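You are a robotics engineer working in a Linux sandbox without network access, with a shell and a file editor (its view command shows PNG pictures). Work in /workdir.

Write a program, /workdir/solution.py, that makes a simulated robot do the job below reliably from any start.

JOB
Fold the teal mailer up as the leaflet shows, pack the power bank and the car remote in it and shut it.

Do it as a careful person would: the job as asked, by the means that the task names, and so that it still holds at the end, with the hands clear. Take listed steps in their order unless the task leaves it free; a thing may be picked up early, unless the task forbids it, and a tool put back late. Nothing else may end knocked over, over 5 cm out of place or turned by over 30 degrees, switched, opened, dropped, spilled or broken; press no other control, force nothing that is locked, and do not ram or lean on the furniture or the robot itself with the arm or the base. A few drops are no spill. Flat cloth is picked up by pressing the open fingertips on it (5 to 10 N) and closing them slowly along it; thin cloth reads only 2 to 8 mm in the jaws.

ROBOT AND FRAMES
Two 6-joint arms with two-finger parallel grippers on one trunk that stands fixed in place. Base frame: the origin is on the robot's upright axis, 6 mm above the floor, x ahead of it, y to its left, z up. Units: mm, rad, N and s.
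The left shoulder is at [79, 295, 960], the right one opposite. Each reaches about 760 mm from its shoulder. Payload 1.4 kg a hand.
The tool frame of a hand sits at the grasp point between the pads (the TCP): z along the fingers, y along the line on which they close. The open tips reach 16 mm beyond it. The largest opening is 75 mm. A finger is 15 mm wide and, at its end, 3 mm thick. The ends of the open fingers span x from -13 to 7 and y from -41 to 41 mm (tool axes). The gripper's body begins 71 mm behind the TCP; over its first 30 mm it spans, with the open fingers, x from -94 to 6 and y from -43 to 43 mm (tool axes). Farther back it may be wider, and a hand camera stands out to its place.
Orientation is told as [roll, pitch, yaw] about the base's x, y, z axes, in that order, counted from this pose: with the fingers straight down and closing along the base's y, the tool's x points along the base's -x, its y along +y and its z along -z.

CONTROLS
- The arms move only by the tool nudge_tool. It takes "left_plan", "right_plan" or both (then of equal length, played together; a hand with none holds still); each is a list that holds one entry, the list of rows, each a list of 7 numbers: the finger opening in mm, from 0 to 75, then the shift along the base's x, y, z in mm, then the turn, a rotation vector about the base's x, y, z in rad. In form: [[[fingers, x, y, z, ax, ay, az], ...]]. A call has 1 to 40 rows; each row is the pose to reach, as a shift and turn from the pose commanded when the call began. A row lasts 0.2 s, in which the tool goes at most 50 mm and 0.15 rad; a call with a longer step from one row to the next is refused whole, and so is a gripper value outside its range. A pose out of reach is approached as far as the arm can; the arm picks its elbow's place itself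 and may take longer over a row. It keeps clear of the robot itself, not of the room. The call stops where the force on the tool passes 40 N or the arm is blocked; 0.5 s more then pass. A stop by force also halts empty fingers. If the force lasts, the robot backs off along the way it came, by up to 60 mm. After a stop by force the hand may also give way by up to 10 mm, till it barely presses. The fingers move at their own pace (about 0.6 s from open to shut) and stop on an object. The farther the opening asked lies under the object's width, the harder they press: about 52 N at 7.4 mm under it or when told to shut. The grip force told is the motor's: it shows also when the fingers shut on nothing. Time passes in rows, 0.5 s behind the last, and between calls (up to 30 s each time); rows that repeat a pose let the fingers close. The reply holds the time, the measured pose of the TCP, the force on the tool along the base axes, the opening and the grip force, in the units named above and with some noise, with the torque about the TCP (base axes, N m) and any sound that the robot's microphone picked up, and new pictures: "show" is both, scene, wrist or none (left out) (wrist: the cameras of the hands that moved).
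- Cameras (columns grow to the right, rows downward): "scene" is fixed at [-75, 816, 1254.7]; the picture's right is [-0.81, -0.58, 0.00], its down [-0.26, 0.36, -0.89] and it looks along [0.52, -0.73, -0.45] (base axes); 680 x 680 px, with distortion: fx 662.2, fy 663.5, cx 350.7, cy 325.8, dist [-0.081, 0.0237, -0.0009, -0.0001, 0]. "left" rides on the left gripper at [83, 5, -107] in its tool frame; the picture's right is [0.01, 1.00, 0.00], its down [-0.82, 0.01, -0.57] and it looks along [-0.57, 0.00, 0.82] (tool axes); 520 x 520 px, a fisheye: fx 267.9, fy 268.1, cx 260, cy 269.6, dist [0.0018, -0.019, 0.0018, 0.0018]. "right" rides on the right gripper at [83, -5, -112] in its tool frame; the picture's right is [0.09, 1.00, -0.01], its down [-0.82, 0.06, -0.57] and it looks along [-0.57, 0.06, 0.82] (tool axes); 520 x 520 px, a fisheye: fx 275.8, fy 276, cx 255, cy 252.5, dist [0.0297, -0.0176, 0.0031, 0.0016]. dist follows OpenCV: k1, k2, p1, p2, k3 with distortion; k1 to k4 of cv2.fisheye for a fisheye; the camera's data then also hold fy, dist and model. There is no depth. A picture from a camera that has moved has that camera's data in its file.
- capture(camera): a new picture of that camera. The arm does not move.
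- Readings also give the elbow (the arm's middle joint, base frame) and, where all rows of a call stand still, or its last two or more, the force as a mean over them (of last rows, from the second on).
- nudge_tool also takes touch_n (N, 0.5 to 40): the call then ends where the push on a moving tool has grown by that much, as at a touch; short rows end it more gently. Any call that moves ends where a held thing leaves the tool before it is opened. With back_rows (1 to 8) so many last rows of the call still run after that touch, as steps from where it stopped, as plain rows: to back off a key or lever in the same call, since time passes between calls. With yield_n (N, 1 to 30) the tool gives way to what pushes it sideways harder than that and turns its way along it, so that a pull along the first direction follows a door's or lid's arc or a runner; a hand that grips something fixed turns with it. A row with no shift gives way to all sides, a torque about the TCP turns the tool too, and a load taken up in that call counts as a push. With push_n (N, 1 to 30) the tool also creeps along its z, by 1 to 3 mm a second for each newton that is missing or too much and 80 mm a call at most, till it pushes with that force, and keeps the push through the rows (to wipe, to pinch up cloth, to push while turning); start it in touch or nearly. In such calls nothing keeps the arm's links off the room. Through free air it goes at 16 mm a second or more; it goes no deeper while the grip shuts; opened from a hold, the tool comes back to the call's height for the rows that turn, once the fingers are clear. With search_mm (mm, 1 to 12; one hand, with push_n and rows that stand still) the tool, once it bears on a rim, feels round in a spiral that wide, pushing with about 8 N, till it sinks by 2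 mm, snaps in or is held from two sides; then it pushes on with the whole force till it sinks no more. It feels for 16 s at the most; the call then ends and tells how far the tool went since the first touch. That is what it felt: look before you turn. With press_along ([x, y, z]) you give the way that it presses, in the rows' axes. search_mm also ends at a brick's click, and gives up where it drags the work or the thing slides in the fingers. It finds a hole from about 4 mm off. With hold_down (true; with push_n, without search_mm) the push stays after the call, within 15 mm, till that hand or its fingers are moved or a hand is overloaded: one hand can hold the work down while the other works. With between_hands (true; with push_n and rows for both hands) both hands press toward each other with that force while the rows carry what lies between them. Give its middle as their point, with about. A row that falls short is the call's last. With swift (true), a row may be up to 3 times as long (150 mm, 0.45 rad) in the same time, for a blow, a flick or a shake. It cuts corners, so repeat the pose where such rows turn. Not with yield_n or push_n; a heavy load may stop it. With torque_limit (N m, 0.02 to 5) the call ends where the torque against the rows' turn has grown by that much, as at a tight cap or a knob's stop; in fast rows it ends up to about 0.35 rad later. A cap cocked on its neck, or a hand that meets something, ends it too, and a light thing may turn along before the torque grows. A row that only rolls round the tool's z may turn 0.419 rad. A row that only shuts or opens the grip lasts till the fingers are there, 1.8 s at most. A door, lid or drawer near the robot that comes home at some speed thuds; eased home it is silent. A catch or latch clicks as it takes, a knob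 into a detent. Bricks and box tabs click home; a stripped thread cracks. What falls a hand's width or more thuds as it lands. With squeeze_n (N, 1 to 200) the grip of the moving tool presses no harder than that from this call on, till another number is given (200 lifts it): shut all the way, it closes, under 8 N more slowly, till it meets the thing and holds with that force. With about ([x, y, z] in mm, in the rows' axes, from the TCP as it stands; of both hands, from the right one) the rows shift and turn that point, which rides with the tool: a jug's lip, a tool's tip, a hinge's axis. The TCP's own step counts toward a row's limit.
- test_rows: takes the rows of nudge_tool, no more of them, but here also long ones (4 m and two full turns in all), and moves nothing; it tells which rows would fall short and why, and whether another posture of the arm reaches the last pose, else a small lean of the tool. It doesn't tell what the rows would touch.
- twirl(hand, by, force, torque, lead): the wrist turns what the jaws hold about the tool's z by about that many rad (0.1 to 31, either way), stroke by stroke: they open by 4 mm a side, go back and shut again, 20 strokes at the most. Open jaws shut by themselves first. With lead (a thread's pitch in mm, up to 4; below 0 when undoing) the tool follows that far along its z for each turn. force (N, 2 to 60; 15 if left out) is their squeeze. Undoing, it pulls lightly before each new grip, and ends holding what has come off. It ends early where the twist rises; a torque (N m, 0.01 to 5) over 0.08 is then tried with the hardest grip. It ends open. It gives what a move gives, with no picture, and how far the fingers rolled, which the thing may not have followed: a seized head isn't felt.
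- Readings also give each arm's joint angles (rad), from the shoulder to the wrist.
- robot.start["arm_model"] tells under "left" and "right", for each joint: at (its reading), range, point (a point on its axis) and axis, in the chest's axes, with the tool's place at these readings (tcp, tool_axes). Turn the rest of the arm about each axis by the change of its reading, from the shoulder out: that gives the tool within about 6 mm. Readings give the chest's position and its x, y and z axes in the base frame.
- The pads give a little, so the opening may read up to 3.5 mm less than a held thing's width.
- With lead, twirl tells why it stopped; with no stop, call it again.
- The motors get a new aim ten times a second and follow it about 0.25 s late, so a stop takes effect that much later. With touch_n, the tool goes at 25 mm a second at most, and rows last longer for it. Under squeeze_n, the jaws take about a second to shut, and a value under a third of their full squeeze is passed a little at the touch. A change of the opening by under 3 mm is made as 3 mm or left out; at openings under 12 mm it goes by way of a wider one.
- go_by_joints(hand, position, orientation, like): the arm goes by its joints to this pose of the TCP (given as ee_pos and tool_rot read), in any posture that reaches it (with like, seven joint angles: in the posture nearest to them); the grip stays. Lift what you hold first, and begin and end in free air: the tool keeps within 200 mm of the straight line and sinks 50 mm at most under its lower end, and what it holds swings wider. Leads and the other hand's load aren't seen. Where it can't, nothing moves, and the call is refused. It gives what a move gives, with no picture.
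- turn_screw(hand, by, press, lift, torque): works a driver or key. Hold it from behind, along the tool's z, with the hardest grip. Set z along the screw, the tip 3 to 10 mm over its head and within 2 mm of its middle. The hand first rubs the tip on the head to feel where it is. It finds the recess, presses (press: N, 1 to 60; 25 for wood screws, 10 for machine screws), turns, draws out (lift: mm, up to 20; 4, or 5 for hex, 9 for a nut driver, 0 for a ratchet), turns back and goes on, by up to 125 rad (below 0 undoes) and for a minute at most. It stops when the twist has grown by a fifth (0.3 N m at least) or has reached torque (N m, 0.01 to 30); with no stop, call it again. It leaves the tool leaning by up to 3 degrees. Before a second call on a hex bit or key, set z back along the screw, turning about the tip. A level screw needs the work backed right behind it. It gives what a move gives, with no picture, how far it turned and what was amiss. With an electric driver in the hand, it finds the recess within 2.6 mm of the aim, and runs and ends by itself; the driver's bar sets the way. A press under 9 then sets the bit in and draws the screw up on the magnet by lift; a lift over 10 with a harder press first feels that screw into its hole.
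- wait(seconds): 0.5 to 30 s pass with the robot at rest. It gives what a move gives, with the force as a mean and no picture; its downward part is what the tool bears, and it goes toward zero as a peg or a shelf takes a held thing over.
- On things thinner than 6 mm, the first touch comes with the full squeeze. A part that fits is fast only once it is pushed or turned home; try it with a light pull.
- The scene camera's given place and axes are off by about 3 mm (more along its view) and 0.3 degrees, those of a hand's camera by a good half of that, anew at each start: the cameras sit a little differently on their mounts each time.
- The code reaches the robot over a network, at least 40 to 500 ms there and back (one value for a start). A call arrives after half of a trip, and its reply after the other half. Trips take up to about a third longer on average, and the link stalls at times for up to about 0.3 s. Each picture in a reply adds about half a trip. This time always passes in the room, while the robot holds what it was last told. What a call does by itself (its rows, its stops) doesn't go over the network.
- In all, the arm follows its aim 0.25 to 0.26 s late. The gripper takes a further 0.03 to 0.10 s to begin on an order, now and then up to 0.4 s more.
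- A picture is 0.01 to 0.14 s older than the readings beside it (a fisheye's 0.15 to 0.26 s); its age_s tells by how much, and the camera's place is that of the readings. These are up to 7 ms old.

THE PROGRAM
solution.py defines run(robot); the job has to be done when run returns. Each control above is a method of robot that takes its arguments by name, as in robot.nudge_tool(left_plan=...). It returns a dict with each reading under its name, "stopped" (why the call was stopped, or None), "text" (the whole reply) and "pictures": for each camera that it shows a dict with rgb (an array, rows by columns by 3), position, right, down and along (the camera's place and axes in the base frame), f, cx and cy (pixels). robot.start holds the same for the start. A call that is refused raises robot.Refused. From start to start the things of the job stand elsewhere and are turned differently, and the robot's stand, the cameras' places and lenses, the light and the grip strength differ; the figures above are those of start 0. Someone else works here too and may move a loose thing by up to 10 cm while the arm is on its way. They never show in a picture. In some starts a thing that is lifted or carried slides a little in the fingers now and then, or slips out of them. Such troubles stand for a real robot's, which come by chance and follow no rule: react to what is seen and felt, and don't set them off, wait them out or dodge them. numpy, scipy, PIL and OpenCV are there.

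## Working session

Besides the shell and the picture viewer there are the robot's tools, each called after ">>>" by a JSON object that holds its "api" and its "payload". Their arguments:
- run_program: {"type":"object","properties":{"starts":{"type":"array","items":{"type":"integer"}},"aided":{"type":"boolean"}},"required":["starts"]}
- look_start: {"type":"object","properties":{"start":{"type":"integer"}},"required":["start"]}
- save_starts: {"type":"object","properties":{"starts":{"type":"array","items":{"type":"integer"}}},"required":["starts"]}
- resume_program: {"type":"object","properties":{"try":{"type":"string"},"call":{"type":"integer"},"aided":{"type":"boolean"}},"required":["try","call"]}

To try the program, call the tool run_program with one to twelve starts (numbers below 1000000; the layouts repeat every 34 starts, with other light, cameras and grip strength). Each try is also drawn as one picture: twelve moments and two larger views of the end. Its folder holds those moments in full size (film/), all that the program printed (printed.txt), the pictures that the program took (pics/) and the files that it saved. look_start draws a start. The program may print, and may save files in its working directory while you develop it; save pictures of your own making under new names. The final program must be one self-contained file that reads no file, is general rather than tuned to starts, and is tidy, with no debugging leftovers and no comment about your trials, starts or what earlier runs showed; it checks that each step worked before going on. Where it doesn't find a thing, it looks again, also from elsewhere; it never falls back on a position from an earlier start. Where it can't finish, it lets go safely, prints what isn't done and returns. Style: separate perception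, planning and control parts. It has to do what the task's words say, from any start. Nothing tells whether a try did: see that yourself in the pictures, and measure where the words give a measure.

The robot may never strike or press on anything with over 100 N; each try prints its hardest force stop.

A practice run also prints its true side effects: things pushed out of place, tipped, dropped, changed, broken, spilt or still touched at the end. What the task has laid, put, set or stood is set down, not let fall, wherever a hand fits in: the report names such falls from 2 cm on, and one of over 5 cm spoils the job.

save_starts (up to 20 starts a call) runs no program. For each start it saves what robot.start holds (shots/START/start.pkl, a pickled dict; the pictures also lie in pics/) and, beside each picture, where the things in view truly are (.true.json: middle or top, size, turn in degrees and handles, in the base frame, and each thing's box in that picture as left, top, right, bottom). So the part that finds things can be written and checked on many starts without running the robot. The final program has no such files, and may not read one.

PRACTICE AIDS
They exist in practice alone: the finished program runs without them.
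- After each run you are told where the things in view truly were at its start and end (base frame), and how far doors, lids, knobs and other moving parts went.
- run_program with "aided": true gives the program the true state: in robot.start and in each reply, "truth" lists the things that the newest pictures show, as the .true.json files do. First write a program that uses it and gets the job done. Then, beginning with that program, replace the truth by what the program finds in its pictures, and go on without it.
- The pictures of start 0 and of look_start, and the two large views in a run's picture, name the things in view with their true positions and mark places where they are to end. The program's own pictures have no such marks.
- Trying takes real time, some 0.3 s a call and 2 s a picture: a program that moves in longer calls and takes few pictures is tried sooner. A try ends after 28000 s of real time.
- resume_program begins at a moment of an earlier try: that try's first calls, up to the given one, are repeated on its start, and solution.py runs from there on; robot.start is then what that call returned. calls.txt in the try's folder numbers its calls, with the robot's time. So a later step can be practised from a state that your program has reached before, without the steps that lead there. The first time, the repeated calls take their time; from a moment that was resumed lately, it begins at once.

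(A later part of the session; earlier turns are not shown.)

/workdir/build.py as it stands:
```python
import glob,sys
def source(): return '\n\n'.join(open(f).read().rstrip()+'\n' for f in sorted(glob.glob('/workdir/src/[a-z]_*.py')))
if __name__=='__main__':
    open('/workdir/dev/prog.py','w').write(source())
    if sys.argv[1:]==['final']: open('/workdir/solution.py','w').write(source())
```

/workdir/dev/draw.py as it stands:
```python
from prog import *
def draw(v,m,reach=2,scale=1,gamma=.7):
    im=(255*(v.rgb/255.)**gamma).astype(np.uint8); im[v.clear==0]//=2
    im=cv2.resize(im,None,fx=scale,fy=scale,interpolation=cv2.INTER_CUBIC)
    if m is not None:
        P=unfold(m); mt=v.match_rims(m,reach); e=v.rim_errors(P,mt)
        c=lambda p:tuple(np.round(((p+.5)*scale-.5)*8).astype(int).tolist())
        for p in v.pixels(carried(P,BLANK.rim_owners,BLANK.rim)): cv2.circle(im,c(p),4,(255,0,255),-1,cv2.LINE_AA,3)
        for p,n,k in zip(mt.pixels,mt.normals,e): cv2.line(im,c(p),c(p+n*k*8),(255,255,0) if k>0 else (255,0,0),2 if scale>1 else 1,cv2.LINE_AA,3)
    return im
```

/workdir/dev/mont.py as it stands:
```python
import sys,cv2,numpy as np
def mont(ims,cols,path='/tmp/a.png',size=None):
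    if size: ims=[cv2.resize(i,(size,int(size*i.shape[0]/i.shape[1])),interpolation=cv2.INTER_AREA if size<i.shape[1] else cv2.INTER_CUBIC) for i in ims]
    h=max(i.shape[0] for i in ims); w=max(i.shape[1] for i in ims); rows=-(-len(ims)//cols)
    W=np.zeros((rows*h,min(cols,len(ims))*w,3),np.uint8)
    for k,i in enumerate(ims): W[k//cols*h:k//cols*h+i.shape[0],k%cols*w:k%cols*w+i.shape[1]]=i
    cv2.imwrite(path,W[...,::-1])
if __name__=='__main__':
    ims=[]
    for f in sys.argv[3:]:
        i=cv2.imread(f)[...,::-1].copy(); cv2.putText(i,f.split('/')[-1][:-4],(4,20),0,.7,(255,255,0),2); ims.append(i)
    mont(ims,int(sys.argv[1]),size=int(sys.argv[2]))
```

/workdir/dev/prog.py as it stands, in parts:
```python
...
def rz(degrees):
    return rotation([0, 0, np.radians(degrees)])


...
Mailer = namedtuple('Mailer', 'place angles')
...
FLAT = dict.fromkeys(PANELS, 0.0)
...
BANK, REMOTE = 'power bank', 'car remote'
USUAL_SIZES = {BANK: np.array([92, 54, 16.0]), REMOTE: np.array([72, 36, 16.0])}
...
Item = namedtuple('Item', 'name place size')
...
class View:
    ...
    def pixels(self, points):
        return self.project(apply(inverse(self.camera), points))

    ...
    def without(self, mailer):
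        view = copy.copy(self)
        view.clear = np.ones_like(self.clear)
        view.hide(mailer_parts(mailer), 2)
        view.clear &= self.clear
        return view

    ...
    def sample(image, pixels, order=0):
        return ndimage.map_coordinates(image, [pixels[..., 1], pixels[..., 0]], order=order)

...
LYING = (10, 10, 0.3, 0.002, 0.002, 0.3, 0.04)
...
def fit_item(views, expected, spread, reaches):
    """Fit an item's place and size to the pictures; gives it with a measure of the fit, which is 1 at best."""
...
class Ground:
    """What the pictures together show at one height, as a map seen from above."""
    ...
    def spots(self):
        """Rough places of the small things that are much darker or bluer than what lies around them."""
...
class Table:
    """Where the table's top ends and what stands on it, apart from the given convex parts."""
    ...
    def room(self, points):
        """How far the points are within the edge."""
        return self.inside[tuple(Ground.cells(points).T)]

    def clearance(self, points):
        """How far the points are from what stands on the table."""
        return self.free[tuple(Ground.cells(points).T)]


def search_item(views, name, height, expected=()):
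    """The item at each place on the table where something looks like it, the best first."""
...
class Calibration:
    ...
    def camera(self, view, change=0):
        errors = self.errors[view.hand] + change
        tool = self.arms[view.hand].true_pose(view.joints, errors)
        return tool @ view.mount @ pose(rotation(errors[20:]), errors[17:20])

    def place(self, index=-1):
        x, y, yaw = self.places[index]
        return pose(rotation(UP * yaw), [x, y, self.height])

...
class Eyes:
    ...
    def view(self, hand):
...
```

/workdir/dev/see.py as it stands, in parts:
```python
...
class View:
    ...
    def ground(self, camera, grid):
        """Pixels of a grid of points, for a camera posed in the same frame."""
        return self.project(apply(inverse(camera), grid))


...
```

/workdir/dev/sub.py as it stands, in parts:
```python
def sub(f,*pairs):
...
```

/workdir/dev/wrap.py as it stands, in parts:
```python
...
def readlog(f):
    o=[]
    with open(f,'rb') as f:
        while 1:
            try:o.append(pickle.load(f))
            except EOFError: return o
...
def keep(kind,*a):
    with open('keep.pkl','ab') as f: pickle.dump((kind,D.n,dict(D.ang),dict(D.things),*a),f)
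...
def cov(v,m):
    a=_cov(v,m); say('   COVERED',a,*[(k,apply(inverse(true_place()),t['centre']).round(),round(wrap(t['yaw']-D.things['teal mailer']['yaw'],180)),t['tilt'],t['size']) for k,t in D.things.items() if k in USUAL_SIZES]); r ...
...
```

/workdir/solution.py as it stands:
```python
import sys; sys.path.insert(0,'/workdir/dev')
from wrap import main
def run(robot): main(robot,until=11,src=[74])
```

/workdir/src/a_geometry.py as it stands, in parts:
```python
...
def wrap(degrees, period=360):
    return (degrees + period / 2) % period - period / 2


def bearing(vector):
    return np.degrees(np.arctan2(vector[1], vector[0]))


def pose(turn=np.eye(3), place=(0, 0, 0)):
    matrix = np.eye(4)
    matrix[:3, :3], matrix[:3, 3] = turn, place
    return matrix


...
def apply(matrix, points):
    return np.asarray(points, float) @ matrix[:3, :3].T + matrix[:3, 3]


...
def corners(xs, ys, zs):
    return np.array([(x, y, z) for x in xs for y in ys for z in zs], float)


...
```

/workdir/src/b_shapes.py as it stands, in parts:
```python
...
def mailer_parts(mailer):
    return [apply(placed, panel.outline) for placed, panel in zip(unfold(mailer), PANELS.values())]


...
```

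```bash
cd /workdir && cat src/d_perception.py; cat src/a_geometry.py | sed -n 1,123p | grep -n "^def \|^class \|^[A-Z]" ; cat dev/t11.py; cat dev/sub.py
```

```text
# ================================================================ perception

class View:
    """A hand camera's picture, with the state of the arm that took it."""

    def __init__(self, picture, hand, joints, read_pose):
        self.hand, self.joints = hand, joints
        self.focal = np.array([picture['f'], picture['fy']])
        self.centre = np.array([picture['cx'], picture['cy']]) + 0.7
        self.distortion = [*picture['dist'][::-1], 1]
        u, _, v = np.linalg.svd(np.array([picture['right'], picture['down'], picture['along']]).T)
        self.camera = pose(u @ v, picture['position'])
        self.mount = inverse(read_pose) @ self.camera
        self.rgb = cv2.GaussianBlur(picture['rgb'].astype(np.float32), (0, 0), 0.7)
        red, green, blue = np.moveaxis(self.rgb, 2, 0)
        self.strength = np.clip(green - red, -8, None)
        self.teal = ((green - red) / (green + red + 10) > 0.15) & (blue < 1.25 * green + 3) & (blue > 0.7 * green)
        self.clear = np.zeros(red.shape, np.uint8)
        cv2.circle(self.clear, self.centre.astype(int), int(1.03 * self.focal[0]), 1, -1)

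    def project(self, points):
        """Pixels of points given in the camera's axes."""
        radius = np.maximum(np.hypot(points[..., 0], points[..., 1]), 1e-9)
        angle = np.arctan2(radius, points[..., 2])
        scale = angle * np.polyval(self.distortion, np.minimum(angle, 1.3) ** 2) / radius
        return points[..., :2] * scale[..., None] * self.focal + self.centre

    def pixels(self, points):
        return self.project(apply(inverse(self.camera), points))

    def hide(self, parts, margin):
        """Rule out the pixels behind convex parts, given by their corners in the base frame."""
        for part in parts:
            points = apply(inverse(self.camera), filled(part))
            ahead = points[points[:, 2] > 0]
            if len(ahead):
                cv2.fillConvexPoly(self.clear, cv2.convexHull(self.project(ahead).astype(np.int32)), 0)
        self.clear = cv2.erode(self.clear, None, iterations=margin, borderValue=0)

    def without(self, mailer):
        view = copy.copy(self)
        view.clear = np.ones_like(self.clear)
        view.hide(mailer_parts(mailer), 2)
        view.clear &= self.clear
        return view

    @staticmethod
    def sample(image, pixels, order=0):
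        return ndimage.map_coordinates(image, [pixels[..., 1], pixels[..., 0]], order=order)

    def teal_ends(self, pixels, normals, reach):
        """How far along each normal the teal ends, and whether it ends within reach at all."""
        steps = np.arange(-reach - 2.5, reach + 2.51, 0.5)
        line = pixels[:, None] + normals[:, None] * steps[:, None]
        strength, teal, clear = (np.lib.stride_tricks.sliding_window_view(self.sample(image, line, order), 11, axis=1)
                                 for image, order in ((self.strength, 1), (self.teal, 0), (self.clear, 0)))
        ends = teal[..., 1] & ~teal[..., 6:].all(axis=2) & (clear[..., 0] & clear[..., -1] > 0)
        drop = (strength[..., 4] - strength[..., 6]) * ends
        best = np.arange(len(pixels)), (drop * np.exp(-0.5 * (steps[5:-5] / reach) ** 2)).argmax(axis=1)
        window = strength[best]
        window[:, 5:] = np.minimum.accumulate(window[:, 5:], axis=1)
        share = (window.mean(axis=1) - window[:, -1]) / np.maximum(window[:, 0] - window[:, -1], 1)
        return steps[5:-5][best[1]] + 5.5 * (np.clip(share, 0.2, 0.8) - 0.43), drop[best] > 2.5

    def match_rims(self, mailer, reach, chosen=slice(None)):
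        """Pair the rim points that should show, as outline or as a brown cut edge, with where the teal ends."""
        placed = inverse(self.camera) @ unfold(mailer)
        owners, points, along, outward, creased = (
            values[chosen] for values in (BLANK.rim_owners, BLANK.rim, BLANK.along, BLANK.outward, BLANK.creased))
        to_eye = np.linalg.inv(placed)[owners, :3, 3] - points
        distance = np.linalg.norm(to_eye, axis=1, keepdims=True)
        aside = np.cross(along, to_eye) * np.sign(to_eye[:, 2:] + 1e-9)
        aside /= np.linalg.norm(aside, axis=1, keepdims=True)
        points = points + CARD / 2 * np.where(creased[:, None], aside, np.sign(to_eye[:, 2:]) * UP)
        seen = carried(placed, owners, points)
        pixel = carried(placed, owners, points + aside * distance / self.focal[0]) - seen
        unhidden = BLANK.first_hit(placed, seen) > 1 - 2 / distance[:, 0]
        outline = np.all([np.isinf(BLANK.first_hit(placed, seen + pixel * far)) for far in (3, 7, 11)], axis=0)
        cut_shows = ~creased & (CARD * (to_eye * outward).sum(axis=1) * self.focal[0] > 1.2 * distance[:, 0] ** 2)
        pixels = self.project(seen)
        tangents = self.project(carried(placed, owners, points + along)) - pixels
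        normals = tangents[:, ::-1] * [1, -1] / (np.linalg.norm(tangents, axis=1, keepdims=True) + 1e-9)
        normals *= np.sign(((self.project(seen + pixel) - pixels) * normals).sum(axis=1, keepdims=True))
        due = unhidden & (outline | cut_shows & (reach < 10)) & (self.sample(self.clear, pixels) > 0)
        offsets, found = self.teal_ends(pixels[due], normals[due], reach)
        ends = pixels[due] + normals[due] * offsets[:, None]
        return Matches(owners[due][found], points[due][found], ends[found], normals[due][found], due.sum())

    def match_outline(self, item, reach):
        """Pair points of an item's outline with where, coming from outside, the background's colour ends."""
        placed, hull = inverse(self.camera) @ item.place @ np.diag([*item.size, 1]), item_hull(item)
        seen = apply(placed, hull)
        ring = hull[cv2.convexHull((seen[:, :2] / np.maximum(seen[:, 2:], 1)).astype(np.float32), returnPoints=False)[:, 0]]
        sides = np.roll(ring, -1, axis=0) - ring
        lengths = np.linalg.norm(sides * item.size, axis=1)
        stations = np.interp(np.arange(0, lengths.sum(), 4), np.r_[0, np.cumsum(lengths)], range(len(ring) + 1))
        points = ring[stations.astype(int)] + sides[stations.astype(int)] * (stations % 1)[:, None]
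        pixels = self.project(apply(placed, points))
        tangents = self.project(apply(placed, points + 0.01 * sides[stations.astype(int)])) - pixels
        normals = tangents[:, ::-1] * [1, -1] / (np.linalg.norm(tangents, axis=1, keepdims=True) + 1e-12)
        steps = np.arange(reach + 2, -reach - 2.01, -0.25)
        line = pixels[:, None] + normals[:, None] * steps[:, None]
        colours = np.stack([self.sample(channel, line, 1) for channel in np.moveaxis(self.rgb, 2, 0)], -1)
        change = np.maximum.accumulate(np.linalg.norm(colours - colours[:, :1], axis=2), axis=1)
        offsets = steps[1:-5][(change[:, 6:] - change[:, :-6]).argmax(axis=1)]
        due = self.sample(self.clear, line).all(axis=1)
        found = due & (change[:, -1] > 0.2 * np.linalg.norm(colours[:, 0], axis=1))
        ends = pixels + normals * offsets[:, None]
        return Matches(np.zeros(found.sum(), int), points[found], ends[found], normals[found], due.sum())

    def rim_errors(self, placed, matches):
        pixels = self.pixels(carried(placed, matches.owners, matches.points))
        return ((pixels - matches.pixels) * matches.normals).sum(axis=1)


Matches = namedtuple('Matches', 'owners points pixels normals due')

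# How far an item on a level surface may be off: in place, in turn, and in the share of its size.
LYING = (10, 10, 0.3, 0.002, 0.002, 0.3, 0.04)


def robust_step(errors, spread, pull, scale):
    """A Gauss-Newton step under a Cauchy loss and a Gaussian prior centred on `pull`, and its covariance."""
    size = len(spread)
    base = errors(np.zeros(size))
    jacobian = np.array([(errors(change) - base) * 1e3 for change in np.diag(spread) * 1e-3]).T
    step = np.zeros(size)
    for _ in range(8):
        weighted = jacobian.T / (1 + ((base + jacobian @ step) / scale) ** 2) / (2 * scale) ** 2
        covariance = np.linalg.inv(weighted @ jacobian + np.eye(size))
        step = covariance @ (pull / spread - weighted @ base)
    return step * spread, covariance * np.outer(spread, spread)


def fit_mailer(views, expected, spread, loose, reaches):
    """Fit the mailer's place and its `loose` creases to the pictures.

    Gives the mailer, the covariance of its place, and how many rim points were found of how many were due.
    """
    def changed(step):
        bent = {name: mailer.angles[name] + by for name, by in zip(loose, step[6:])}
        return Mailer(displaced(mailer.place, step), {**mailer.angles, **bent})

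    def errors(step):
        placed = unfold(changed(step))
        return np.concatenate([view.rim_errors(placed, found) for view, found in zip(views, matches)])

    mailer, spread = expected, np.array([*spread, *loose.values()], float)
    for reach in reaches:
        matches = [view.match_rims(mailer, reach) for view in views]
        pull = [*difference(expected.place, mailer.place), *(expected.angles[name] - mailer.angles[name] for name in loose)]
        step, covariance = robust_step(errors, spread, np.array(pull), 0.2 * reach)
        mailer = changed(step)
    found = (np.abs(errors(np.zeros(len(spread)))) < 1.5).sum()
    return mailer, covariance[:6, :6], found, sum(some.due for some in matches)


def search_crease(views, mailer, crease, low, likely, high):
    """The mailer with one crease at the angle, within a range, at which most of the rims beyond it are found."""
    chosen = np.array([hangs_on(name, crease) for name in PANELS])[BLANK.rim_owners]
    angles = np.arange(low, high + 1, 3.0)
    trials = [Mailer(mailer.place, {**mailer.angles, crease: angle}) for angle in angles]
    scores = [sum(len(some.owners) - 0.35 * some.due for some in (view.match_rims(trial, 3, chosen) for view in views))
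              for trial in trials]
    return trials[int(np.argmax(ndimage.gaussian_filter1d(scores, 0.8) - 0.04 * np.abs(angles - likely)))]


def search_place(views, angles, height, yaws):
    """Rough place of a mailer of known shape: where, layer by layer, most of it falls on teal."""
    cell, half, layer = 5, 60, 30
    xs, ys = np.arange(-150, 1000, cell), np.arange(-700, 700, cell)
    points = carried(unfold(Mailer(np.eye(4), angles)), BLANK.face_owners, BLANK.face)
    levels = np.round(points[:, 2] / layer) * layer
    evidence = {}
    for level in np.unique(levels):
        grid = np.stack(np.meshgrid(xs, ys, [height + level]), -1)[:, :, 0]
        evidence[level] = sum(view.sample(view.clear * (2 * view.teal.astype(np.float32) - 1), view.pixels(grid))
                              for view in views)
    best = -np.inf, None
    for yaw in yaws:
        cells, total = np.round((points @ rz(yaw).T)[:, :2] / cell).astype(int) + half, 0
        for level, seen in evidence.items():
            shape = np.zeros((2 * half + 1, 2 * half + 1), np.float32)
            np.add.at(shape, tuple(cells[np.abs(points[:, 2] - level) < 4].T[::-1]), 1 if level == 0 else layer / 8)
            total = total + cv2.matchTemplate(seen, shape, cv2.TM_CCORR)
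        _, score, _, (column, row) = cv2.minMaxLoc(total)
        if score > best[0]:
            best = score, pose(rz(yaw), [xs[column + half], ys[row + half], height])
    return best[1]


def covered_area(view, mailer):
    """How much of the open box's floor is covered by things of another hue than the card."""
    placed = inverse(view.camera) @ unfold(mailer)
    floor = apply(placed[0], corners(np.arange(-76, 77, 2), np.arange(-46, 47, 2), [16]))
    floor = view.project(floor[BLANK.first_hit(placed, floor) > 1])
    card = view.project(carried(placed, BLANK.face_owners, BLANK.face))
    card = card[view.sample(view.teal & view.clear, card) > 0]
    hues = np.moveaxis(np.diff(np.log(view.rgb + 4)), 2, 0)
    odd = np.linalg.norm([view.sample(hue, floor) - np.median(view.sample(hue, card)) for hue in hues], axis=0) > 0.22
    return 4 * (odd & (view.sample(view.clear, floor) > 0)).sum()


def fit_item(views, expected, spread, reaches):
    """Fit an item's place and size to the pictures; gives it with a measure of the fit, which is 1 at best."""
    def changed(step):
        return Item(item.name, item.place @ pose(rotation(step[3:6]), step[:3]), item.size * [1 + step[6], 1 + step[6], 1])

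    def errors(step):
        _, place, size = changed(step)
        return np.concatenate([view.rim_errors((place * [*size, 1])[None], found) for view, found in zip(views, matches)])

    item = expected
    for reach in reaches:
        matches = [view.match_outline(item, reach) for view in views]
        pull = [*difference(inverse(item.place) @ expected.place, np.eye(4)), expected.size[0] / item.size[0] - 1]
        item = changed(robust_step(errors, np.array(spread, float), np.array(pull), 0.25 * reach)[0])
    share = (np.abs(errors(np.zeros(7))) < 1.8).sum() / max(35, sum(some.due for some in matches))
    return item, share - 3 * max(0, abs(item.size[0] / USUAL_SIZES[item.name][0] - 1) - 0.09)


class Ground:
    """What the pictures together show at one height, as a map seen from above."""

    CELL = 4
    PLACES = np.stack(np.meshgrid(np.arange(60, 900, CELL), np.arange(-740, 741, CELL), [0], indexing='ij'), -1)[:, :, 0]

    def __init__(self, views, height):
        self.places, layers = self.PLACES + UP * height, []
        for view in views:
            pixels, rays = view.pixels(self.places).astype(np.float32), view.camera[:3, 3] - self.places
            colour = np.log(cv2.remap(view.rgb, pixels, None, cv2.INTER_LINEAR) + 8)
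            colour[(view.sample(view.clear, pixels) == 0) | (rays[..., 2] < 0.4 * np.linalg.norm(rays, axis=2))] = np.nan
            layers.append(np.dstack([colour, np.linalg.norm(np.gradient(colour, axis=(0, 1)), axis=(0, 3))]))
        layers = np.sort(layers, axis=0)
        median = np.take_along_axis(layers, (np.isfinite(layers).sum(axis=0, keepdims=True) - 1) // 2, 0)[0]
        self.colour, self.roughness = median[..., :3], median[..., 3]

    @classmethod
    def cells(cls, points):
        cells = np.round((points - cls.PLACES[0, 0])[..., :2] / cls.CELL)
        return np.clip(cells, 0, np.array(cls.PLACES.shape[:2]) - 1).astype(int)

    @classmethod
    def hull(cls, cells):
        """The mask of the cells' convex hull."""
        hull = cv2.convexHull(np.ascontiguousarray(cells[:, ::-1], np.int32))
        return cv2.fillConvexPoly(np.zeros(cls.PLACES.shape[:2], np.uint8), hull, 1) > 0

    @classmethod
    def distance(cls, mask):
        """For each cell, how far it is from the mask or from the map's border."""
        return ndimage.distance_transform_edt(np.pad(~mask, 1))[1:-1, 1:-1] * cls.CELL

    def spots(self):
        """Rough places of the small things that are much darker or bluer than what lies around them."""
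        red, _, blue = np.moveaxis(np.where(np.isnan(self.colour), np.nanmedian(self.colour, axis=(0, 1)), self.colour), 2, 0)
        levels = [np.clip(45 * level, 0, 255).astype(np.uint8) for level in (red, red - blue + 3)]
        odd = np.any([level < cv2.medianBlur(level, 41) - 0.4 * 45 for level in levels], axis=0)
        labels, count = ndimage.label(ndimage.binary_opening(ndimage.binary_fill_holes(odd), iterations=2))
        for label in range(1, count + 1):
            spot = self.places[labels == label]
            if 1000 < len(spot) * self.CELL ** 2 < 9000:
                yield pose(rz(bearing(np.linalg.eigh(np.cov(spot.T))[1][:, -1])), spot.mean(axis=0))


class Table:
    """Where the table's top ends and what stands on it, apart from the given convex parts."""

    def __init__(self, ground, parts):
        covered = np.any([ground.hull(ground.cells(part)) for part in parts], axis=0)
        away, hue, smooth = ground.distance(covered), np.diff(ground.colour), ground.roughness < 0.025
        plain = smooth & (np.linalg.norm(hue - np.median(hue[smooth & (away < 100)], axis=0), axis=2) < 0.13)
        labels, count = ndimage.label(ground.distance(~ndimage.binary_fill_holes(plain)) > 20)
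        shares = np.bincount(labels[(labels > 0) & (away < 100)], minlength=count + 1)
        if not shares.any():
            raise NotSeen('the table top is not to be seen')
        bare = ground.distance(shares[labels] > 0.25 * shares.max()) <= 24
        top = ground.hull(np.argwhere(bare))
        taken = ground.distance(~top | ndimage.binary_fill_holes(bare | (away < 30))) > 24
        self.inside, self.free = ground.distance(~top), ground.distance(taken) - 24

    def room(self, points):
        """How far the points are within the edge."""
        return self.inside[tuple(Ground.cells(points).T)]

    def clearance(self, points):
        """How far the points are from what stands on the table."""
        return self.free[tuple(Ground.cells(points).T)]


def search_item(views, name, height, expected=()):
    """The item at each place on the table where something looks like it, the best first."""
    found = []
    for place in (*expected, *Ground(views, height).spots()):
        seeing = [view for view in views if view.sample(view.clear, view.pixels(place[None, :3, 3]))[0]]
        nearest = sorted(seeing, key=lambda view: np.linalg.norm(view.camera[:3, 3] - place[:3, 3]))[:3]
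        if nearest:
            found.append(fit_item(nearest, Item(name, place, USUAL_SIZES[name]), LYING, (10, 8, 6, 4, 3, 3)))
    return sorted(found, key=lambda fit: -fit[1])


class Calibration:
    """The arms' and cameras' errors, the table's height and the blank's places, adjusted to sightings of the blank."""

    SPREAD = np.array([0.015] * 3 + [0.05, 0.015, 0.06] + [0.015, 0.015, 0.01, 0.003, 0.005]
                      + [6, 4, 3, 0.008, 0.015, 0.01] + [2, 2, 3] + [0.005] * 3)
    SLACK = np.diag([0.4] * 3 + [0.002] * 3) ** 2

    def __init__(self, arms, height):
        self.arms, self.height = arms, height
        self.errors = {hand: np.zeros(len(self.SPREAD)) for hand in HANDS}
        self.places, self.sightings, self.covariance = [], [], None

    def camera(self, view, change=0):
        errors = self.errors[view.hand] + change
        tool = self.arms[view.hand].true_pose(view.joints, errors)
        return tool @ view.mount @ pose(rotation(errors[20:]), errors[17:20])

    def place(self, index=-1):
        x, y, yaw = self.places[index]
        return pose(rotation(UP * yaw), [x, y, self.height])

    def add(self, view, place, covariance, touched):
        """Take in where a view shows the blank. It gets a new place if it was touched or the old one does not fit."""
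        lever = np.eye(6)
        lever[:3, 3:] = np.cross(np.eye(3), place[:3, 3] - view.camera[:3, 3]).T
        weight = np.linalg.cholesky(np.linalg.inv(covariance + lever @ self.SLACK @ lever.T)).T
        sighting = view, inverse(view.camera) @ place, weight
        if touched or self.surprise(sighting) > 80:
            self.places.append(np.array([*place[:2, 3], np.radians(bearing(place[:, 0]))]))
        self.sightings.append((*sighting, len(self.places) - 1))
        for _ in range(2):
            self.adjust()

    def linearised(self, view, seen, weight, index):
        """A sighting's weighted misfit, and its derivatives by all that is adjusted."""
        count = len(self.SPREAD)
        misfit, *varied = (difference(self.camera(view, change) @ seen, self.place(index))
                           for change in [0, *np.diag(self.SPREAD) * 1e-3])
        jacobian = np.zeros((6, 2 * count + 1 + 3 * len(self.places)))
        jacobian[:, HANDS.index(view.hand) * count + np.arange(count)] = (varied - misfit).T * 1e3
        jacobian[[2, 0, 1, 5], 2 * count + np.array([0, 3 * index + 1, 3 * index + 2, 3 * index + 3])] = -1
        return weight @ misfit, weight @ jacobian

    def surprise(self, sighting):
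        """By how much a sighting's squared misfit would fall if the blank had been moved."""
        misfit, jacobian = self.linearised(*sighting, len(self.places) - 1)
        still, free = jacobian @ self.covariance @ jacobian.T + np.eye(6), jacobian[:, -3:] * [100, 100, 1]
        return misfit @ (np.linalg.inv(still) - np.linalg.inv(still + free @ free.T)) @ misfit

    def adjust(self):
        count = 2 * len(self.SPREAD)
        pull = -np.concatenate([self.errors[hand] / self.SPREAD for hand in HANDS] + [np.zeros(1 + 3 * len(self.places))])
        information = np.diag(np.where(np.arange(len(pull)) < count, 1, 1e-6))
        for sighting in self.sightings:
            misfit, jacobian = self.linearised(*sighting)
            weighted = jacobian.T / np.sqrt(1 + (misfit / 2) ** 2)
            information += weighted @ jacobian
            pull -= weighted @ misfit
        self.covariance = np.linalg.inv(information)
        step = self.covariance @ pull
        for hand, change in zip(HANDS, step[:count].reshape(2, -1)):
            self.errors[hand] = self.arms[hand].errors = self.errors[hand] + change * self.SPREAD
        self.height += step[count]
        self.places = list(self.places + step[count + 1:].reshape(-1, 3))
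3:Lengths are in mm, forces in N, and angles in degrees unless they belong to a joint or a rotation vector.
16:LEFT, RIGHT = 'left', 'right'
17:HANDS = (LEFT, RIGHT)
18:OUTWARD = {LEFT: 1, RIGHT: -1}
19:UP = np.array([0.0, 0.0, 1.0])
20:DOWN = -UP
23:class Trouble(Exception):
27:class NotSeen(Trouble):
31:class Dropped(Trouble):
35:class Halted(Trouble):
41:def rotation(vector):
45:def rotvec(matrix):
53:def rx(degrees):
57:def ry(degrees):
61:def rz(degrees):
65:def sin(degrees):
69:def cos(degrees):
73:def wrap(degrees, period=360):
77:def bearing(vector):
81:def pose(turn=np.eye(3), place=(0, 0, 0)):
87:def inverse(matrix):
91:def apply(matrix, points):
95:def difference(to, start):
100:def displaced(start, step):
104:def shifted(start, shift):
108:def leaning(azimuth, lean=0, spin=0):
113:def tip(y=0.0, x=1.7):
118:def corners(xs, ys, zs):
123:Way = namedtuple('Way', 'pose opening force', defaults=(None, None))
import sys; sys.path.insert(0,'/workdir/dev')
from wrap import *
from mont import mont
ims=[]
for n in sys.argv[1:]:
    if n.isdigit(): views,place,things=pickle.load(open('/tmp/sv%s.pkl'%n,'rb'))
    else:
        e=[e for e in readlog(n+'/keep.pkl') if e[0]=='survey'][0]; things=e[3]; views,place=e[4:]
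    m=Mailer(place,FLAT); t0=time.time()
    vs=[v.without(m) for v in views]; h=place[2,3]-1.5
    G=Ground(vs,h+8); items=[]; fix=pose(rz(things['teal mailer']['yaw']),things['teal mailer']['centre'])@inverse(place)
    for p in G.dark_spots():
        near=sorted([v for v in vs if v.sample(v.clear,v.pixels(p[None,:3,3]))[0]],key=lambda v:np.linalg.norm(v.camera[:3,3]-p[:3,3]))[:4]
        for name in (BANK,REMOTE):
            it,sh=fit_item(near,Item(name,p,USUAL_SIZES[name]),(10,10,.3,.002,.002,.3,.04),(10,8,6,4,3,3))
            if sh>.45: print(n,name,(fix@it.place)[:3,3],'%.0f'%bearing((fix@it.place)[:,0]),it.size,'%.2f'%sh,'|',things[name]['centre'],things[name]['yaw'],things[name]['size'])
            if sh>.75: items.append(it)
    G=Ground(vs,h); T=G.table(mailer_parts(m)+[apply(i.place,item_hull(i)*i.size) for i in items]); print('%.1f s'%(time.time()-t0))
    im=np.nan_to_num(np.exp(G.colour)-8).astype(np.uint8); im[T&~ndimage.binary_erosion(T)]=(255,255,0); ims.append(im[::-1,::-1])
mont(ims,3,size=500)
def sub(f,*pairs):
    import glob
    p=glob.glob('/workdir/src/%s_*.py'%f)[0] if len(f)==1 else '/workdir/'+f; s=open(p).read()
    for a,b in zip(pairs[::2],pairs[1::2]):
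        if isinstance(a,tuple):
            i=s.index(a[0]); j=s.index(a[1],i) if a[1] else len(s); s=s[:i]+b+s[j:]
        else:
            assert a in s,a; s=s.replace(a,b)
    open(p,'w').write(s)
```

```bash
cd /workdir && cat > dev/t11.py <<'EOF'
"""t11.py RUNDIR...: table maps and item candidates of the survey -> /tmp/a.png"""
import sys; sys.path.insert(0,'/workdir/dev')
from wrap import *
from mont import mont
ims=[]
for n in sys.argv[1:]:
    e=[e for e in readlog(n+'/keep.pkl') if e[0]=='survey'][0]; things=e[3]; views,place=e[4:]
    m=Mailer(place,FLAT); vs=[v.without(m) for v in views]; h=place[2,3]-1.5
    G=Ground(vs,h); T=Table(G,mailer_parts(m))
    for name in (BANK,REMOTE):
        print(n,name,things[name]['centre'],[(it.place[:2,3].round().tolist(),round(sh,2),round(T.room(it.place[:3,3]))) for it,sh in search_item(vs,name,h+8) if sh>.3])
    im=np.nan_to_num(np.exp(G.colour)-8).astype(np.uint8)
    for M,c in ((T.inside>0,(255,255,0)),(T.free<=0,(255,0,0))): im[M&~ndimage.binary_erosion(M)]=c
    ims.append(im[::-1,::-1])
mont(ims,2,size=520)
EOF
python3 dev/t11.py runs/080_start{5,8,22,28}
```

```text
runs/080_start5 power bank [459.0, -326.0, 748.0] [([454.0, -325.0], np.float64(0.78), 400), ([762.0, -553.0], np.float64(0.56), 136), ([844.0, 712.0], np.float64(0.51), 32), ([651.0, 632.0], np.float64(0.47), 112), ([718.0, 623.0], np.float64(0.39), 120), ([248.0, 307.0], np.float64(0.36), 192), ([200.0, 593.0], np.float64(0.33), 144)]
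runs/080_start5 car remote [280.0, 311.0, 748.0] [([829.0, 711.0], np.float64(0.65), 32), ([720.0, 623.0], np.float64(0.48), 120), ([652.0, 628.0], np.float64(0.43), 116), ([705.0, -283.0], np.float64(0.42), 196), ([758.0, -564.0], np.float64(0.39), 140), ([252.0, 298.0], np.float64(0.31), 196)]
runs/080_start8 power bank [525.0, 120.0, 740.0] [([529.0, 120.0], np.float64(0.85), 372), ([700.0, 714.0], np.float64(0.53), 32), ([729.0, 576.0], np.float64(0.37), 168), ([121.0, 444.0], np.float64(0.32), 64), ([803.0, 557.0], np.float64(0.31), 96)]
runs/080_start8 car remote [231.0, -407.0, 740.0] [([234.0, -406.0], np.float64(0.9), 176), ([700.0, 722.0], np.float64(0.63), 20), ([523.0, 107.0], np.float64(0.47), 376), ([820.0, 550.0], np.float64(0.36), 80), ([881.0, -305.0], np.float64(0.35), 20), ([288.0, 644.0], np.float64(0.34), 100), ([687.0, -246.0], np.float64(0.33), 212), ([735.0, 571.0], np.float64(0.33), 164), ([701.0, -141.0], np.float64(0.32), 200)]
runs/080_start22 power bank [547.0, -272.0, 738.0] [([546.0, -281.0], np.float64(0.99), 352), ([281.0, 169.0], np.float64(0.36), 224), ([824.0, -146.0], np.float64(0.34), 76), ([130.0, 678.0], np.float64(0.31), 64)]
runs/080_start22 car remote [282.0, 168.0, 739.0] [([294.0, 163.0], np.float64(0.82), 236), ([136.0, 681.0], np.float64(0.38), 64), ([807.0, -146.0], np.float64(0.36), 92)]
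runs/080_start28 power bank [457.0, 319.0, 752.0] [([461.0, 319.0], np.float64(0.89), 404), ([190.0, 709.0], np.float64(0.46), 36), ([122.0, -655.0], np.float64(0.44), 68), ([337.0, 700.0], np.float64(0.42), 44), ([835.0, 201.0], np.float64(0.35), 64), ([663.0, -404.0], np.float64(0.35), 236)]
runs/080_start28 car remote [655.0, -404.0, 753.0] [([663.0, -405.0], np.float64(1.0), 236), ([335.0, 689.0], np.float64(0.56), 56), ([183.0, 703.0], np.float64(0.48), 40), ([830.0, 188.0], np.float64(0.41), 68), ([135.0, -653.0], np.float64(0.33), 80), ([464.0, 315.0], np.float64(0.31), 408)]
```

View /tmp/a.png

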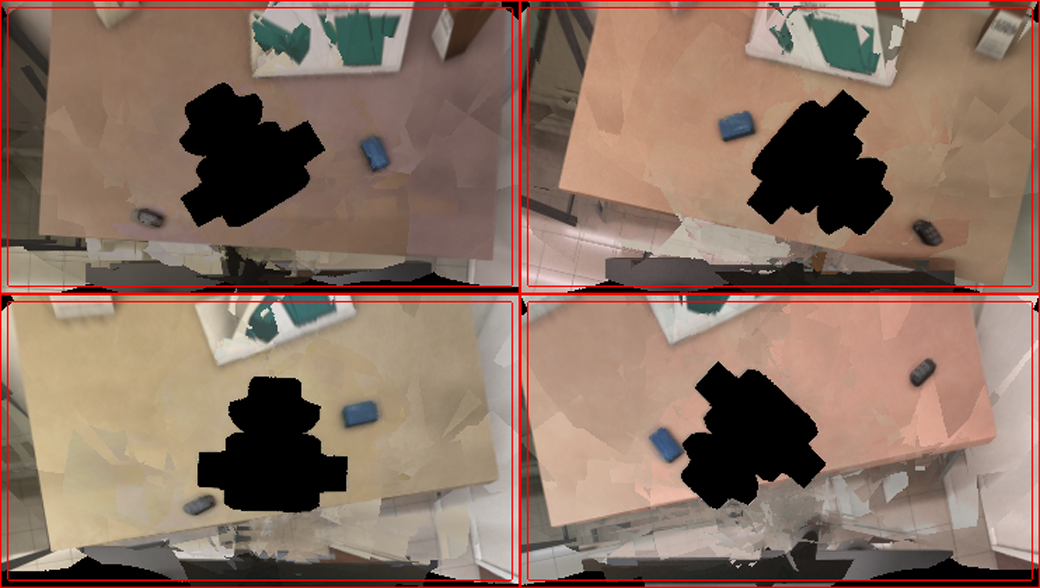

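```bash
cd /workdir && cat > /tmp/e.py <<'EOF'
import sys; sys.path.insert(0,'/workdir/dev')
from sub import sub
sub('d','''        """For each cell, how far it is from the mask or from the map's border."""
        return ndimage.distance_transform_edt(np.pad(~mask, 1))[1:-1, 1:-1] * cls.CELL''',
'''        """For each cell, how far it is from the mask; with `border`, all beyond the map belongs to the mask."""
        return ndimage.distance_transform_edt(~np.pad(mask, 1, constant_values=border))[1:-1, 1:-1] * cls.CELL''',
'def distance(cls, mask):','def distance(cls, mask, border=False):',
'ground.distance(~top), ground.distance(taken) - 24','ground.distance(~top, True), ground.distance(taken, True) - 24')
EOF
python3 /tmp/e.py; python3 build.py; sed -i 's/round(sh,2),round(T.room/round(float(sh),2),round(T.room/; s/if sh>.3\]/if sh>.3 and T.room(it.place[:3,3])>0]/' dev/t11.py; python3 dev/t11.py runs/080_start{5,8,22,28}; cp /tmp/a.png /tmp/b.png; cat dev/t12.py; cat > /tmp/t.py <<'EOF'
import sys; sys.path.insert(0,'/workdir/dev')
from wrap import *
from mont import mont
e=[e for e in readlog('runs/080_start5/keep.pkl') if e[0]=='survey'][0]; things=e[3]; views,place=e[4:]
m=Mailer(place,FLAT); vs=[v.without(m) for v in views]; h=place[2,3]-1.5; ims=[]
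for p in Ground(vs,h+8).spots():
    if np.linalg.norm(p[:2,3]-[280,311])<60:
        print(p[:3,3],bearing(p[:,0]))
        seeing=[view for view in vs if view.sample(view.clear, view.pixels(p[None, :3, 3]))[0]]
        near=sorted(seeing, key=lambda view: np.linalg.norm(view.camera[:3, 3] - p[:3, 3]))[:4]
        for v in near:
            it,sh=fit_item([v], Item(REMOTE, p, USUAL_SIZES[REMOTE]), LYING, (10, 8, 6, 4, 3, 3)); print(it.place[:2,3],sh)
            c=v.pixels(p[None,:3,3])[0].astype(int); im=np.pad(v.rgb*(.6+.4*v.clear[...,None]),((90,90),(90,90),(0,0))).astype(np.uint8)[c[1]:c[1]+180,c[0]:c[0]+180].copy(); ims.append(im)
mont(ims,4,size=260)
import cv2
a=cv2.imread('/tmp/a.png'); b=cv2.imread('/tmp/b.png'); cv2.imwrite('/tmp/a.png',np.vstack([b,a[:,:b.shape[1]]]))
EOF
python3 /tmp/t.py
```

```text
runs/080_start5 power bank [459.0, -326.0, 748.0] [([454.0, -325.0], 0.78, 284), ([762.0, -553.0], 0.56, 56), ([248.0, 307.0], 0.36, 40)]
runs/080_start5 car remote [280.0, 311.0, 748.0] [([705.0, -283.0], 0.42, 151), ([758.0, -564.0], 0.39, 57), ([252.0, 298.0], 0.31, 47)]
runs/080_start8 power bank [525.0, 120.0, 740.0] [([529.0, 120.0], 0.85, 276)]
runs/080_start8 car remote [231.0, -407.0, 740.0] [([234.0, -406.0], 0.9, 104), ([523.0, 107.0], 0.47, 275), ([881.0, -305.0], 0.35, 8), ([687.0, -246.0], 0.33, 200), ([701.0, -141.0], 0.32, 192)]
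runs/080_start22 power bank [547.0, -272.0, 738.0] [([546.0, -281.0], 0.99, 241), ([281.0, 169.0], 0.36, 49), ([824.0, -146.0], 0.34, 76)]
runs/080_start22 car remote [282.0, 168.0, 739.0] [([294.0, 163.0], 0.82, 60), ([807.0, -146.0], 0.36, 92)]
runs/080_start28 power bank [457.0, 319.0, 752.0] [([461.0, 319.0], 0.89, 157), ([835.0, 201.0], 0.35, 64), ([663.0, -404.0], 0.35, 176)]
runs/080_start28 car remote [655.0, -404.0, 753.0] [([663.0, -405.0], 1.0, 176), ([830.0, 188.0], 0.41, 68), ([464.0, 315.0], 0.31, 160)]
import sys; sys.path.insert(0,'/workdir/dev')
from wrap import *
L=[e for e in readlog(sys.argv[1]+'/keep.pkl') if e[0]=='item']
ims=[]
for i in map(int,sys.argv[2:]):
    _,n,ang,things,views,name,mailer,ok,it=L[i]
    vs=[v.without(mailer) for v in views]; v=vs[0]; im=np.ascontiguousarray(np.clip(v.rgb*(0.6+0.4*v.clear[...,None]),0,255).astype(np.uint8))
    for item,fit in search_item(vs,name,mailer.place[2,3]-1.5+8):
        print(n,name,item.place[:3,3],item.size,fit)
        m=v.match_outline(item,3)
        for p in m.pixels: cv2.circle(im,p.astype(int),1,(255,0,0),-1)
    ims.append(im)
cv2.imwrite('/tmp/a.png',np.hstack(ims)[...,::-1])
[269.5 280.6 751.1] 178.47875782860146
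[255.  289.2] 0.2926829268292683
[283.1 287.1] 0.42857142857142855
[261.3 290.9] 0.2564102564102564
[258.6 293. ] 0.38095238095238093
```

View /tmp/a.png

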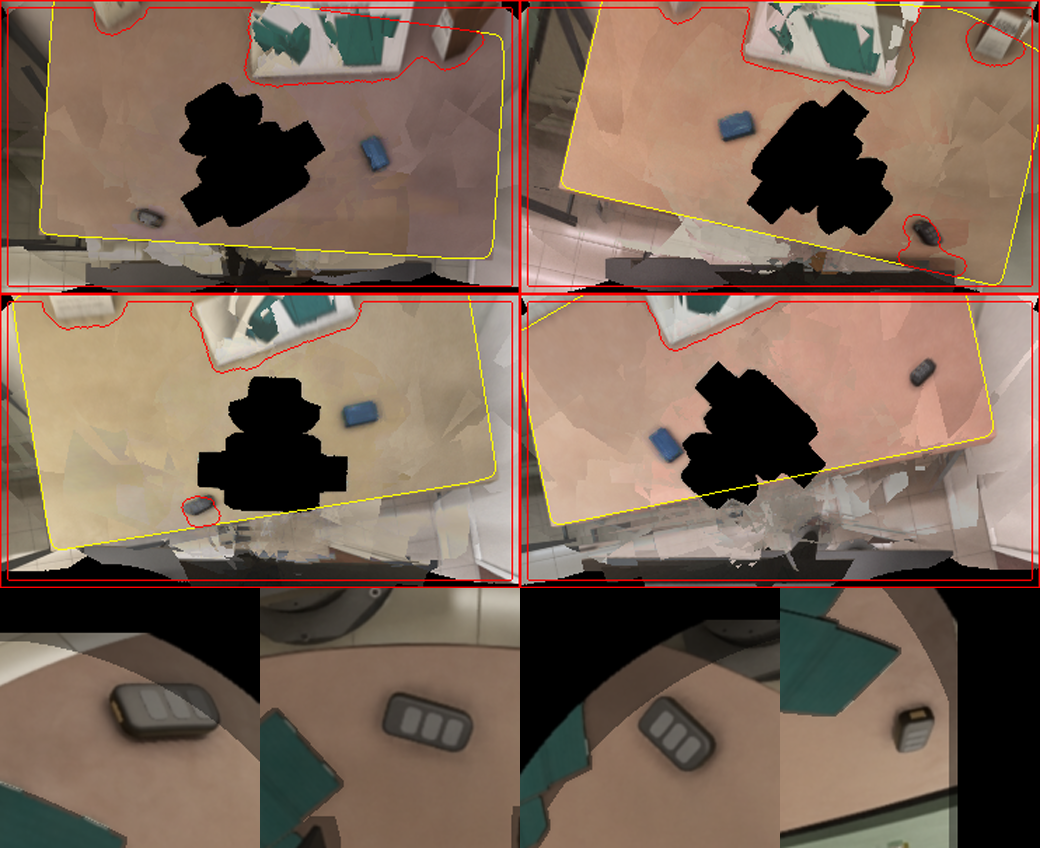

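```bash
cd /workdir && cat > /tmp/e.py <<'EOF'
import sys; sys.path.insert(0,'/workdir/dev')
from sub import sub
sub('d',('        odd = np.any([level < cv2.medianBlur','\n\nclass Table'),
'''        oddness = np.max([(cv2.medianBlur(level, 41) - level.astype(float)) / 45 for level in levels], axis=0)
        for least in (0.4, 0.25, 0.15):
            labels, count = ndimage.label(ndimage.binary_opening(ndimage.binary_fill_holes(oddness > least), iterations=2))
            for label in range(1, count + 1):
                spot = self.places[labels == label]
                if 1000 < len(spot) * self.CELL ** 2 < 9000:
                    yield pose(rz(bearing(np.linalg.eigh(np.cov(spot.T))[1][:, -1])), spot.mean(axis=0))
''')
EOF
python3 /tmp/e.py; python3 build.py; cat > dev/t14.py <<'EOF'
"""regression of the item search over all kept views"""
import sys; sys.path.insert(0,'/workdir/dev')
from wrap import *
from multiprocessing import Pool
def one(d):
    out=[]; T=None
    try: L=readlog(d)
    except Exception: return out
    for e in L:
        things=e[3]
        if e[0]=='survey' and things:
            m=Mailer(e[5],FLAT); vs=[v.without(m) for v in e[4]]; T=Table(Ground(vs,m.place[2,3]-1.5),mailer_parts(m)); names=list(USUAL_SIZES)
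        elif e[0]=='item' and things: m=e[6]; vs=[v.without(m) for v in e[4]]; names=[e[5]]
        else: continue
        for name in names:
            if name not in things: continue
            c=[(np.linalg.norm(it.place[:2,3]-things[name]['centre'][:2])<24 and abs(wrap(bearing(it.place[:,0])-things[name]['yaw'],180))<7,sh,it) for it,sh in search_item(vs,name,m.place[2,3]+6.5) if T is None or T.room(it.place[:3,3])>0]
            g=max([s for k,s,_ in c if k],default=0); b=max([(s,*it.place[:2,3]) for k,s,it in c if not k],default=(0,))
            out.append((d[5:-9],e[0],e[1],name,round(float(g),2),np.round(b,2).tolist()))
    return out
if __name__=='__main__':
    R=sum(Pool(8).map(one,sorted(glob.glob('runs/*/keep.pkl'))[-int(sys.argv[1]):]),[]); print(len(R))
    for r in R:
        if r[4]<.8 or r[5][0]>.55: print(*r)
EOF
nproc; time OMP_NUM_THREADS=1 python3 dev/t14.py 40
```

```text
2
126
069_start15 survey 42 car remote 0.97 [0.65, 875.84, -275.66]
069_start15 item 54 power bank 1.0 [0.61, 712.2, 207.84]
069_start22 item 108 power bank 1.0 [0.56, 776.52, -38.23]
069_start28 item 88 power bank 1.0 [0.74, 794.99, 246.18]
069_start31 survey 78 car remote 0.7 [0.44, 853.11, -413.44]
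072_start22 item 84 power bank 1.0 [0.6, 777.57, -38.62]
072_start22 item 92 power bank 0.99 [0.58, 778.49, -37.35]
072_start22 item 94 power bank 0.78 [0.26, 826.11, -120.21]
072_start22 item 98 power bank 0.74 [0.33, 825.05, -128.75]
072_start22 item 110 power bank 1.0 [0.57, 779.01, -39.1]
072_start22 item 118 power bank 1.0 [0.59, 778.64, -39.22]
072_start7 item 68 power bank 1.0 [0.64, 720.95, 107.57]
074_start7 item 68 power bank 1.0 [0.62, 720.88, 106.28]
079_start7 item 259 car remote 1.0 [0.59, 189.46, -348.65]
079_start7 item 273 power bank 1.0 [0.72, 718.75, 104.22]
080_start28 item 87 power bank 1.0 [0.8, 862.71, 211.32]
080_start5 survey 82 power bank 0.79 [0.56, 762.05, -552.65]
080_start5 item 85 power bank 0.85 [0.74, 809.01, -440.17]
080_start8 item 81 power bank 1.0 [0.68, 702.55, -271.08]
080_start8 item 83 power bank 1.0 [0.63, 802.22, -47.41]
real	0m33.140s
user	1m1.514s
sys	0m3.710s
```

```bash
cd /workdir && cat > /tmp/e.py <<'EOF'
import sys; sys.path.insert(0,'/workdir/dev')
from sub import sub
sub('d','''        if nearest:
''','''        middle = apply(place, corners(*[range(-12, 13, 4)] * 2, [0]))
        if nearest and np.mean([view.sample(view.teal, view.pixels(middle)) for view in nearest]) < 0.6:
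''')
EOF
python3 /tmp/e.py; python3 build.py; time OMP_NUM_THREADS=1 python3 dev/t14.py 40
```

```text
126
069_start15 survey 42 car remote 0.97 [0.65, 875.84, -275.66]
069_start15 item 54 power bank 1.0 [0.61, 712.2, 207.84]
069_start22 item 82 power bank 0.0 [0.0, 655.66, -333.66]
069_start22 item 86 power bank 0.0 [0.0, 658.29, -331.19]
069_start22 item 90 power bank 0.0 [0.0, 655.69, -332.04]
069_start22 item 94 power bank 0.0 [0.0, 658.9, -331.36]
069_start22 item 98 power bank 0.0 [0.0, 658.61, -328.88]
069_start22 item 102 power bank 0.0 [0.0, 656.98, -332.78]
069_start22 item 106 power bank 0.0 [0.0, 657.29, -330.76]
069_start22 item 108 power bank 1.0 [0.56, 776.52, -38.23]
069_start22 item 110 power bank 0.0 [0.0, 656.49, -330.53]
069_start22 item 114 power bank 0.0 [0.0, 654.98, -330.53]
069_start22 item 118 power bank 0.0 [0.0, 658.4, -329.91]
069_start28 item 88 power bank 1.0 [0.74, 794.99, 246.18]
069_start31 survey 78 car remote 0.7 [0.44, 853.11, -413.44]
072_start22 item 82 power bank 0.0 [0.0, 659.28, -346.12]
072_start22 item 84 power bank 1.0 [0.6, 777.57, -38.62]
072_start22 item 86 power bank 0.0 [0.0, 660.77, -344.65]
072_start22 item 92 power bank 0.99 [0.58, 778.49, -37.35]
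072_start22 item 94 power bank 0.78 [0.0, 663.64, -343.56]
072_start22 item 98 power bank 0.72 [0.0, 660.64, -344.45]
072_start22 item 102 power bank 0.79 [0.0, 659.68, -344.96]
072_start22 item 110 power bank 1.0 [0.57, 779.01, -39.1]
072_start22 item 112 power bank 0.0 [0.0, 662.02, -344.97]
072_start22 item 116 power bank 0.79 [0.0, 662.44, -345.64]
072_start22 item 118 power bank 1.0 [0.59, 778.64, -39.22]
072_start7 item 68 power bank 1.0 [0.64, 720.95, 107.57]
074_start22 item 82 power bank 0.0 [0.0, 659.96, -345.08]
074_start7 item 68 power bank 1.0 [0.62, 720.88, 106.28]
079_start7 item 259 car remote 1.0 [0.59, 189.46, -348.65]
079_start7 item 273 power bank 1.0 [0.72, 718.75, 104.22]
080_start28 item 87 power bank 1.0 [0.56, 789.39, 282.04]
080_start5 survey 82 power bank 0.79 [0.56, 762.05, -552.65]
080_start5 item 85 power bank 0.85 [0.74, 809.01, -440.17]
080_start8 item 83 power bank 1.0 [0.63, 802.22, -47.41]
real	0m30.890s
user	0m57.175s
sys	0m3.212s
```

```bash
cd /workdir && cat > /tmp/e.py <<'EOF'
import sys; sys.path.insert(0,'/workdir/dev')
from sub import sub
sub('d','''        middle = apply(place, corners(*[range(-12, 13, 4)] * 2, [0]))
        if nearest and np.mean([view.sample(view.teal, view.pixels(middle)) for view in nearest]) < 0.6:
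''','''        if nearest:
''')
sub('e','''            if fit > (0.75 if sure else 0.55) and (self.table is None or self.table.room(item.place[:3, 3]) > 0):
''','''            among_others = self.table.clearance(item.place[:3, 3]) < 0
            if fit > (0.75 if sure or among_others else 0.55) and self.table.room(item.place[:3, 3]) > 0:
''')
EOF
python3 /tmp/e.py; sed -n 1,123p src/a_geometry.py | sed -n '1,15p;95,123p'; cat dev/t13.py; grep -h "steps\|left_stop" -m1 /dev/null; python3 - <<'EOF'
import sys; sys.path.insert(0,'/workdir/dev')
import glob
print(sorted(glob.glob('/workdir/runs/080_start22/state_*')))
EOF
```

```text
"""Fold the teal mailer, pack the power bank and the car remote in it, and shut it.

Lengths are in mm, forces in N, and angles in degrees unless they belong to a joint or a rotation vector.
"""
import contextlib
import copy
import itertools
import re
from collections import namedtuple
from functools import partial

import cv2
import numpy as np
from scipy import ndimage, spatial

def difference(to, start):
    """Shift and rotation vector, in the common axes, that lead from one pose to another."""
    return np.concatenate([to[:3, 3] - start[:3, 3], rotvec(to[:3, :3] @ start[:3, :3].T)])


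def displaced(start, step):
    return pose(rotation(step[3:6]) @ start[:3, :3], start[:3, 3] + step[:3])


def shifted(start, shift):
    return pose(start[:3, :3], start[:3, 3] + shift)


def leaning(azimuth, lean=0, spin=0):
    """Tool axes of a hand that leans toward an azimuth; without spin its camera is on that side."""
    return rz(azimuth) @ ry(lean) @ rz(spin) @ np.diag([1.0, -1.0, -1.0])


def tip(y=0.0, x=1.7):
    """A point on the end of the fingers, in the tool frame."""
    return np.array([x, y, 16.0])


def corners(xs, ys, zs):
    return np.array([(x, y, z) for x in xs for y in ys for z in zs], float)


# A tool pose to reach, with the finger opening and the wrench that the tool is to exert there.
Way = namedtuple('Way', 'pose opening force', defaults=(None, None))
"""python dev/t13.py RUNDIR call...: draws the fits of follow records"""
import sys; sys.path.insert(0,'/workdir/dev')
from wrap import *
from draw import draw
from mont import mont
L={e[1]:e for e in readlog(sys.argv[1]+'/keep.pkl') if e[0]=='follow'}
print(list(L)); ims=[]
for i in map(int,sys.argv[2:]):
    _,n,ang,things,views,before,worked,m,ok,h=L[min(L,key=lambda k:abs(k-i))]
    for v in views:
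        im=draw(v,m,scale=2); c=(2*v.pixels(apply(m.place,[[0,10,55]]))[0]).astype(int); x,y=np.clip(c-260,0,520)
        ims.append(im[y:y+520,x:x+520])
mont(ims,2 if len(ims)<5 else 3)
['/workdir/runs/080_start22/state_10_429_807.0.pkl', '/workdir/runs/080_start22/state_11_441_836.8.pkl', '/workdir/runs/080_start22/state_12_447_850.4.pkl', '/workdir/runs/080_start22/state_1_80_124.5.pkl', '/workdir/runs/080_start22/state_2_113_179.4.pkl', '/workdir/runs/080_start22/state_3_182_304.6.pkl', '/workdir/runs/080_start22/state_4_228_409.4.pkl', '/workdir/runs/080_start22/state_5_239_431.7.pkl', '/workdir/runs/080_start22/state_6_259_475.6.pkl', '/workdir/runs/080_start22/state_7_313_582.1.pkl', '/workdir/runs/080_start22/state_8_352_646.8.pkl', '/workdir/runs/080_start22/state_9_397_733.4.pkl']
```

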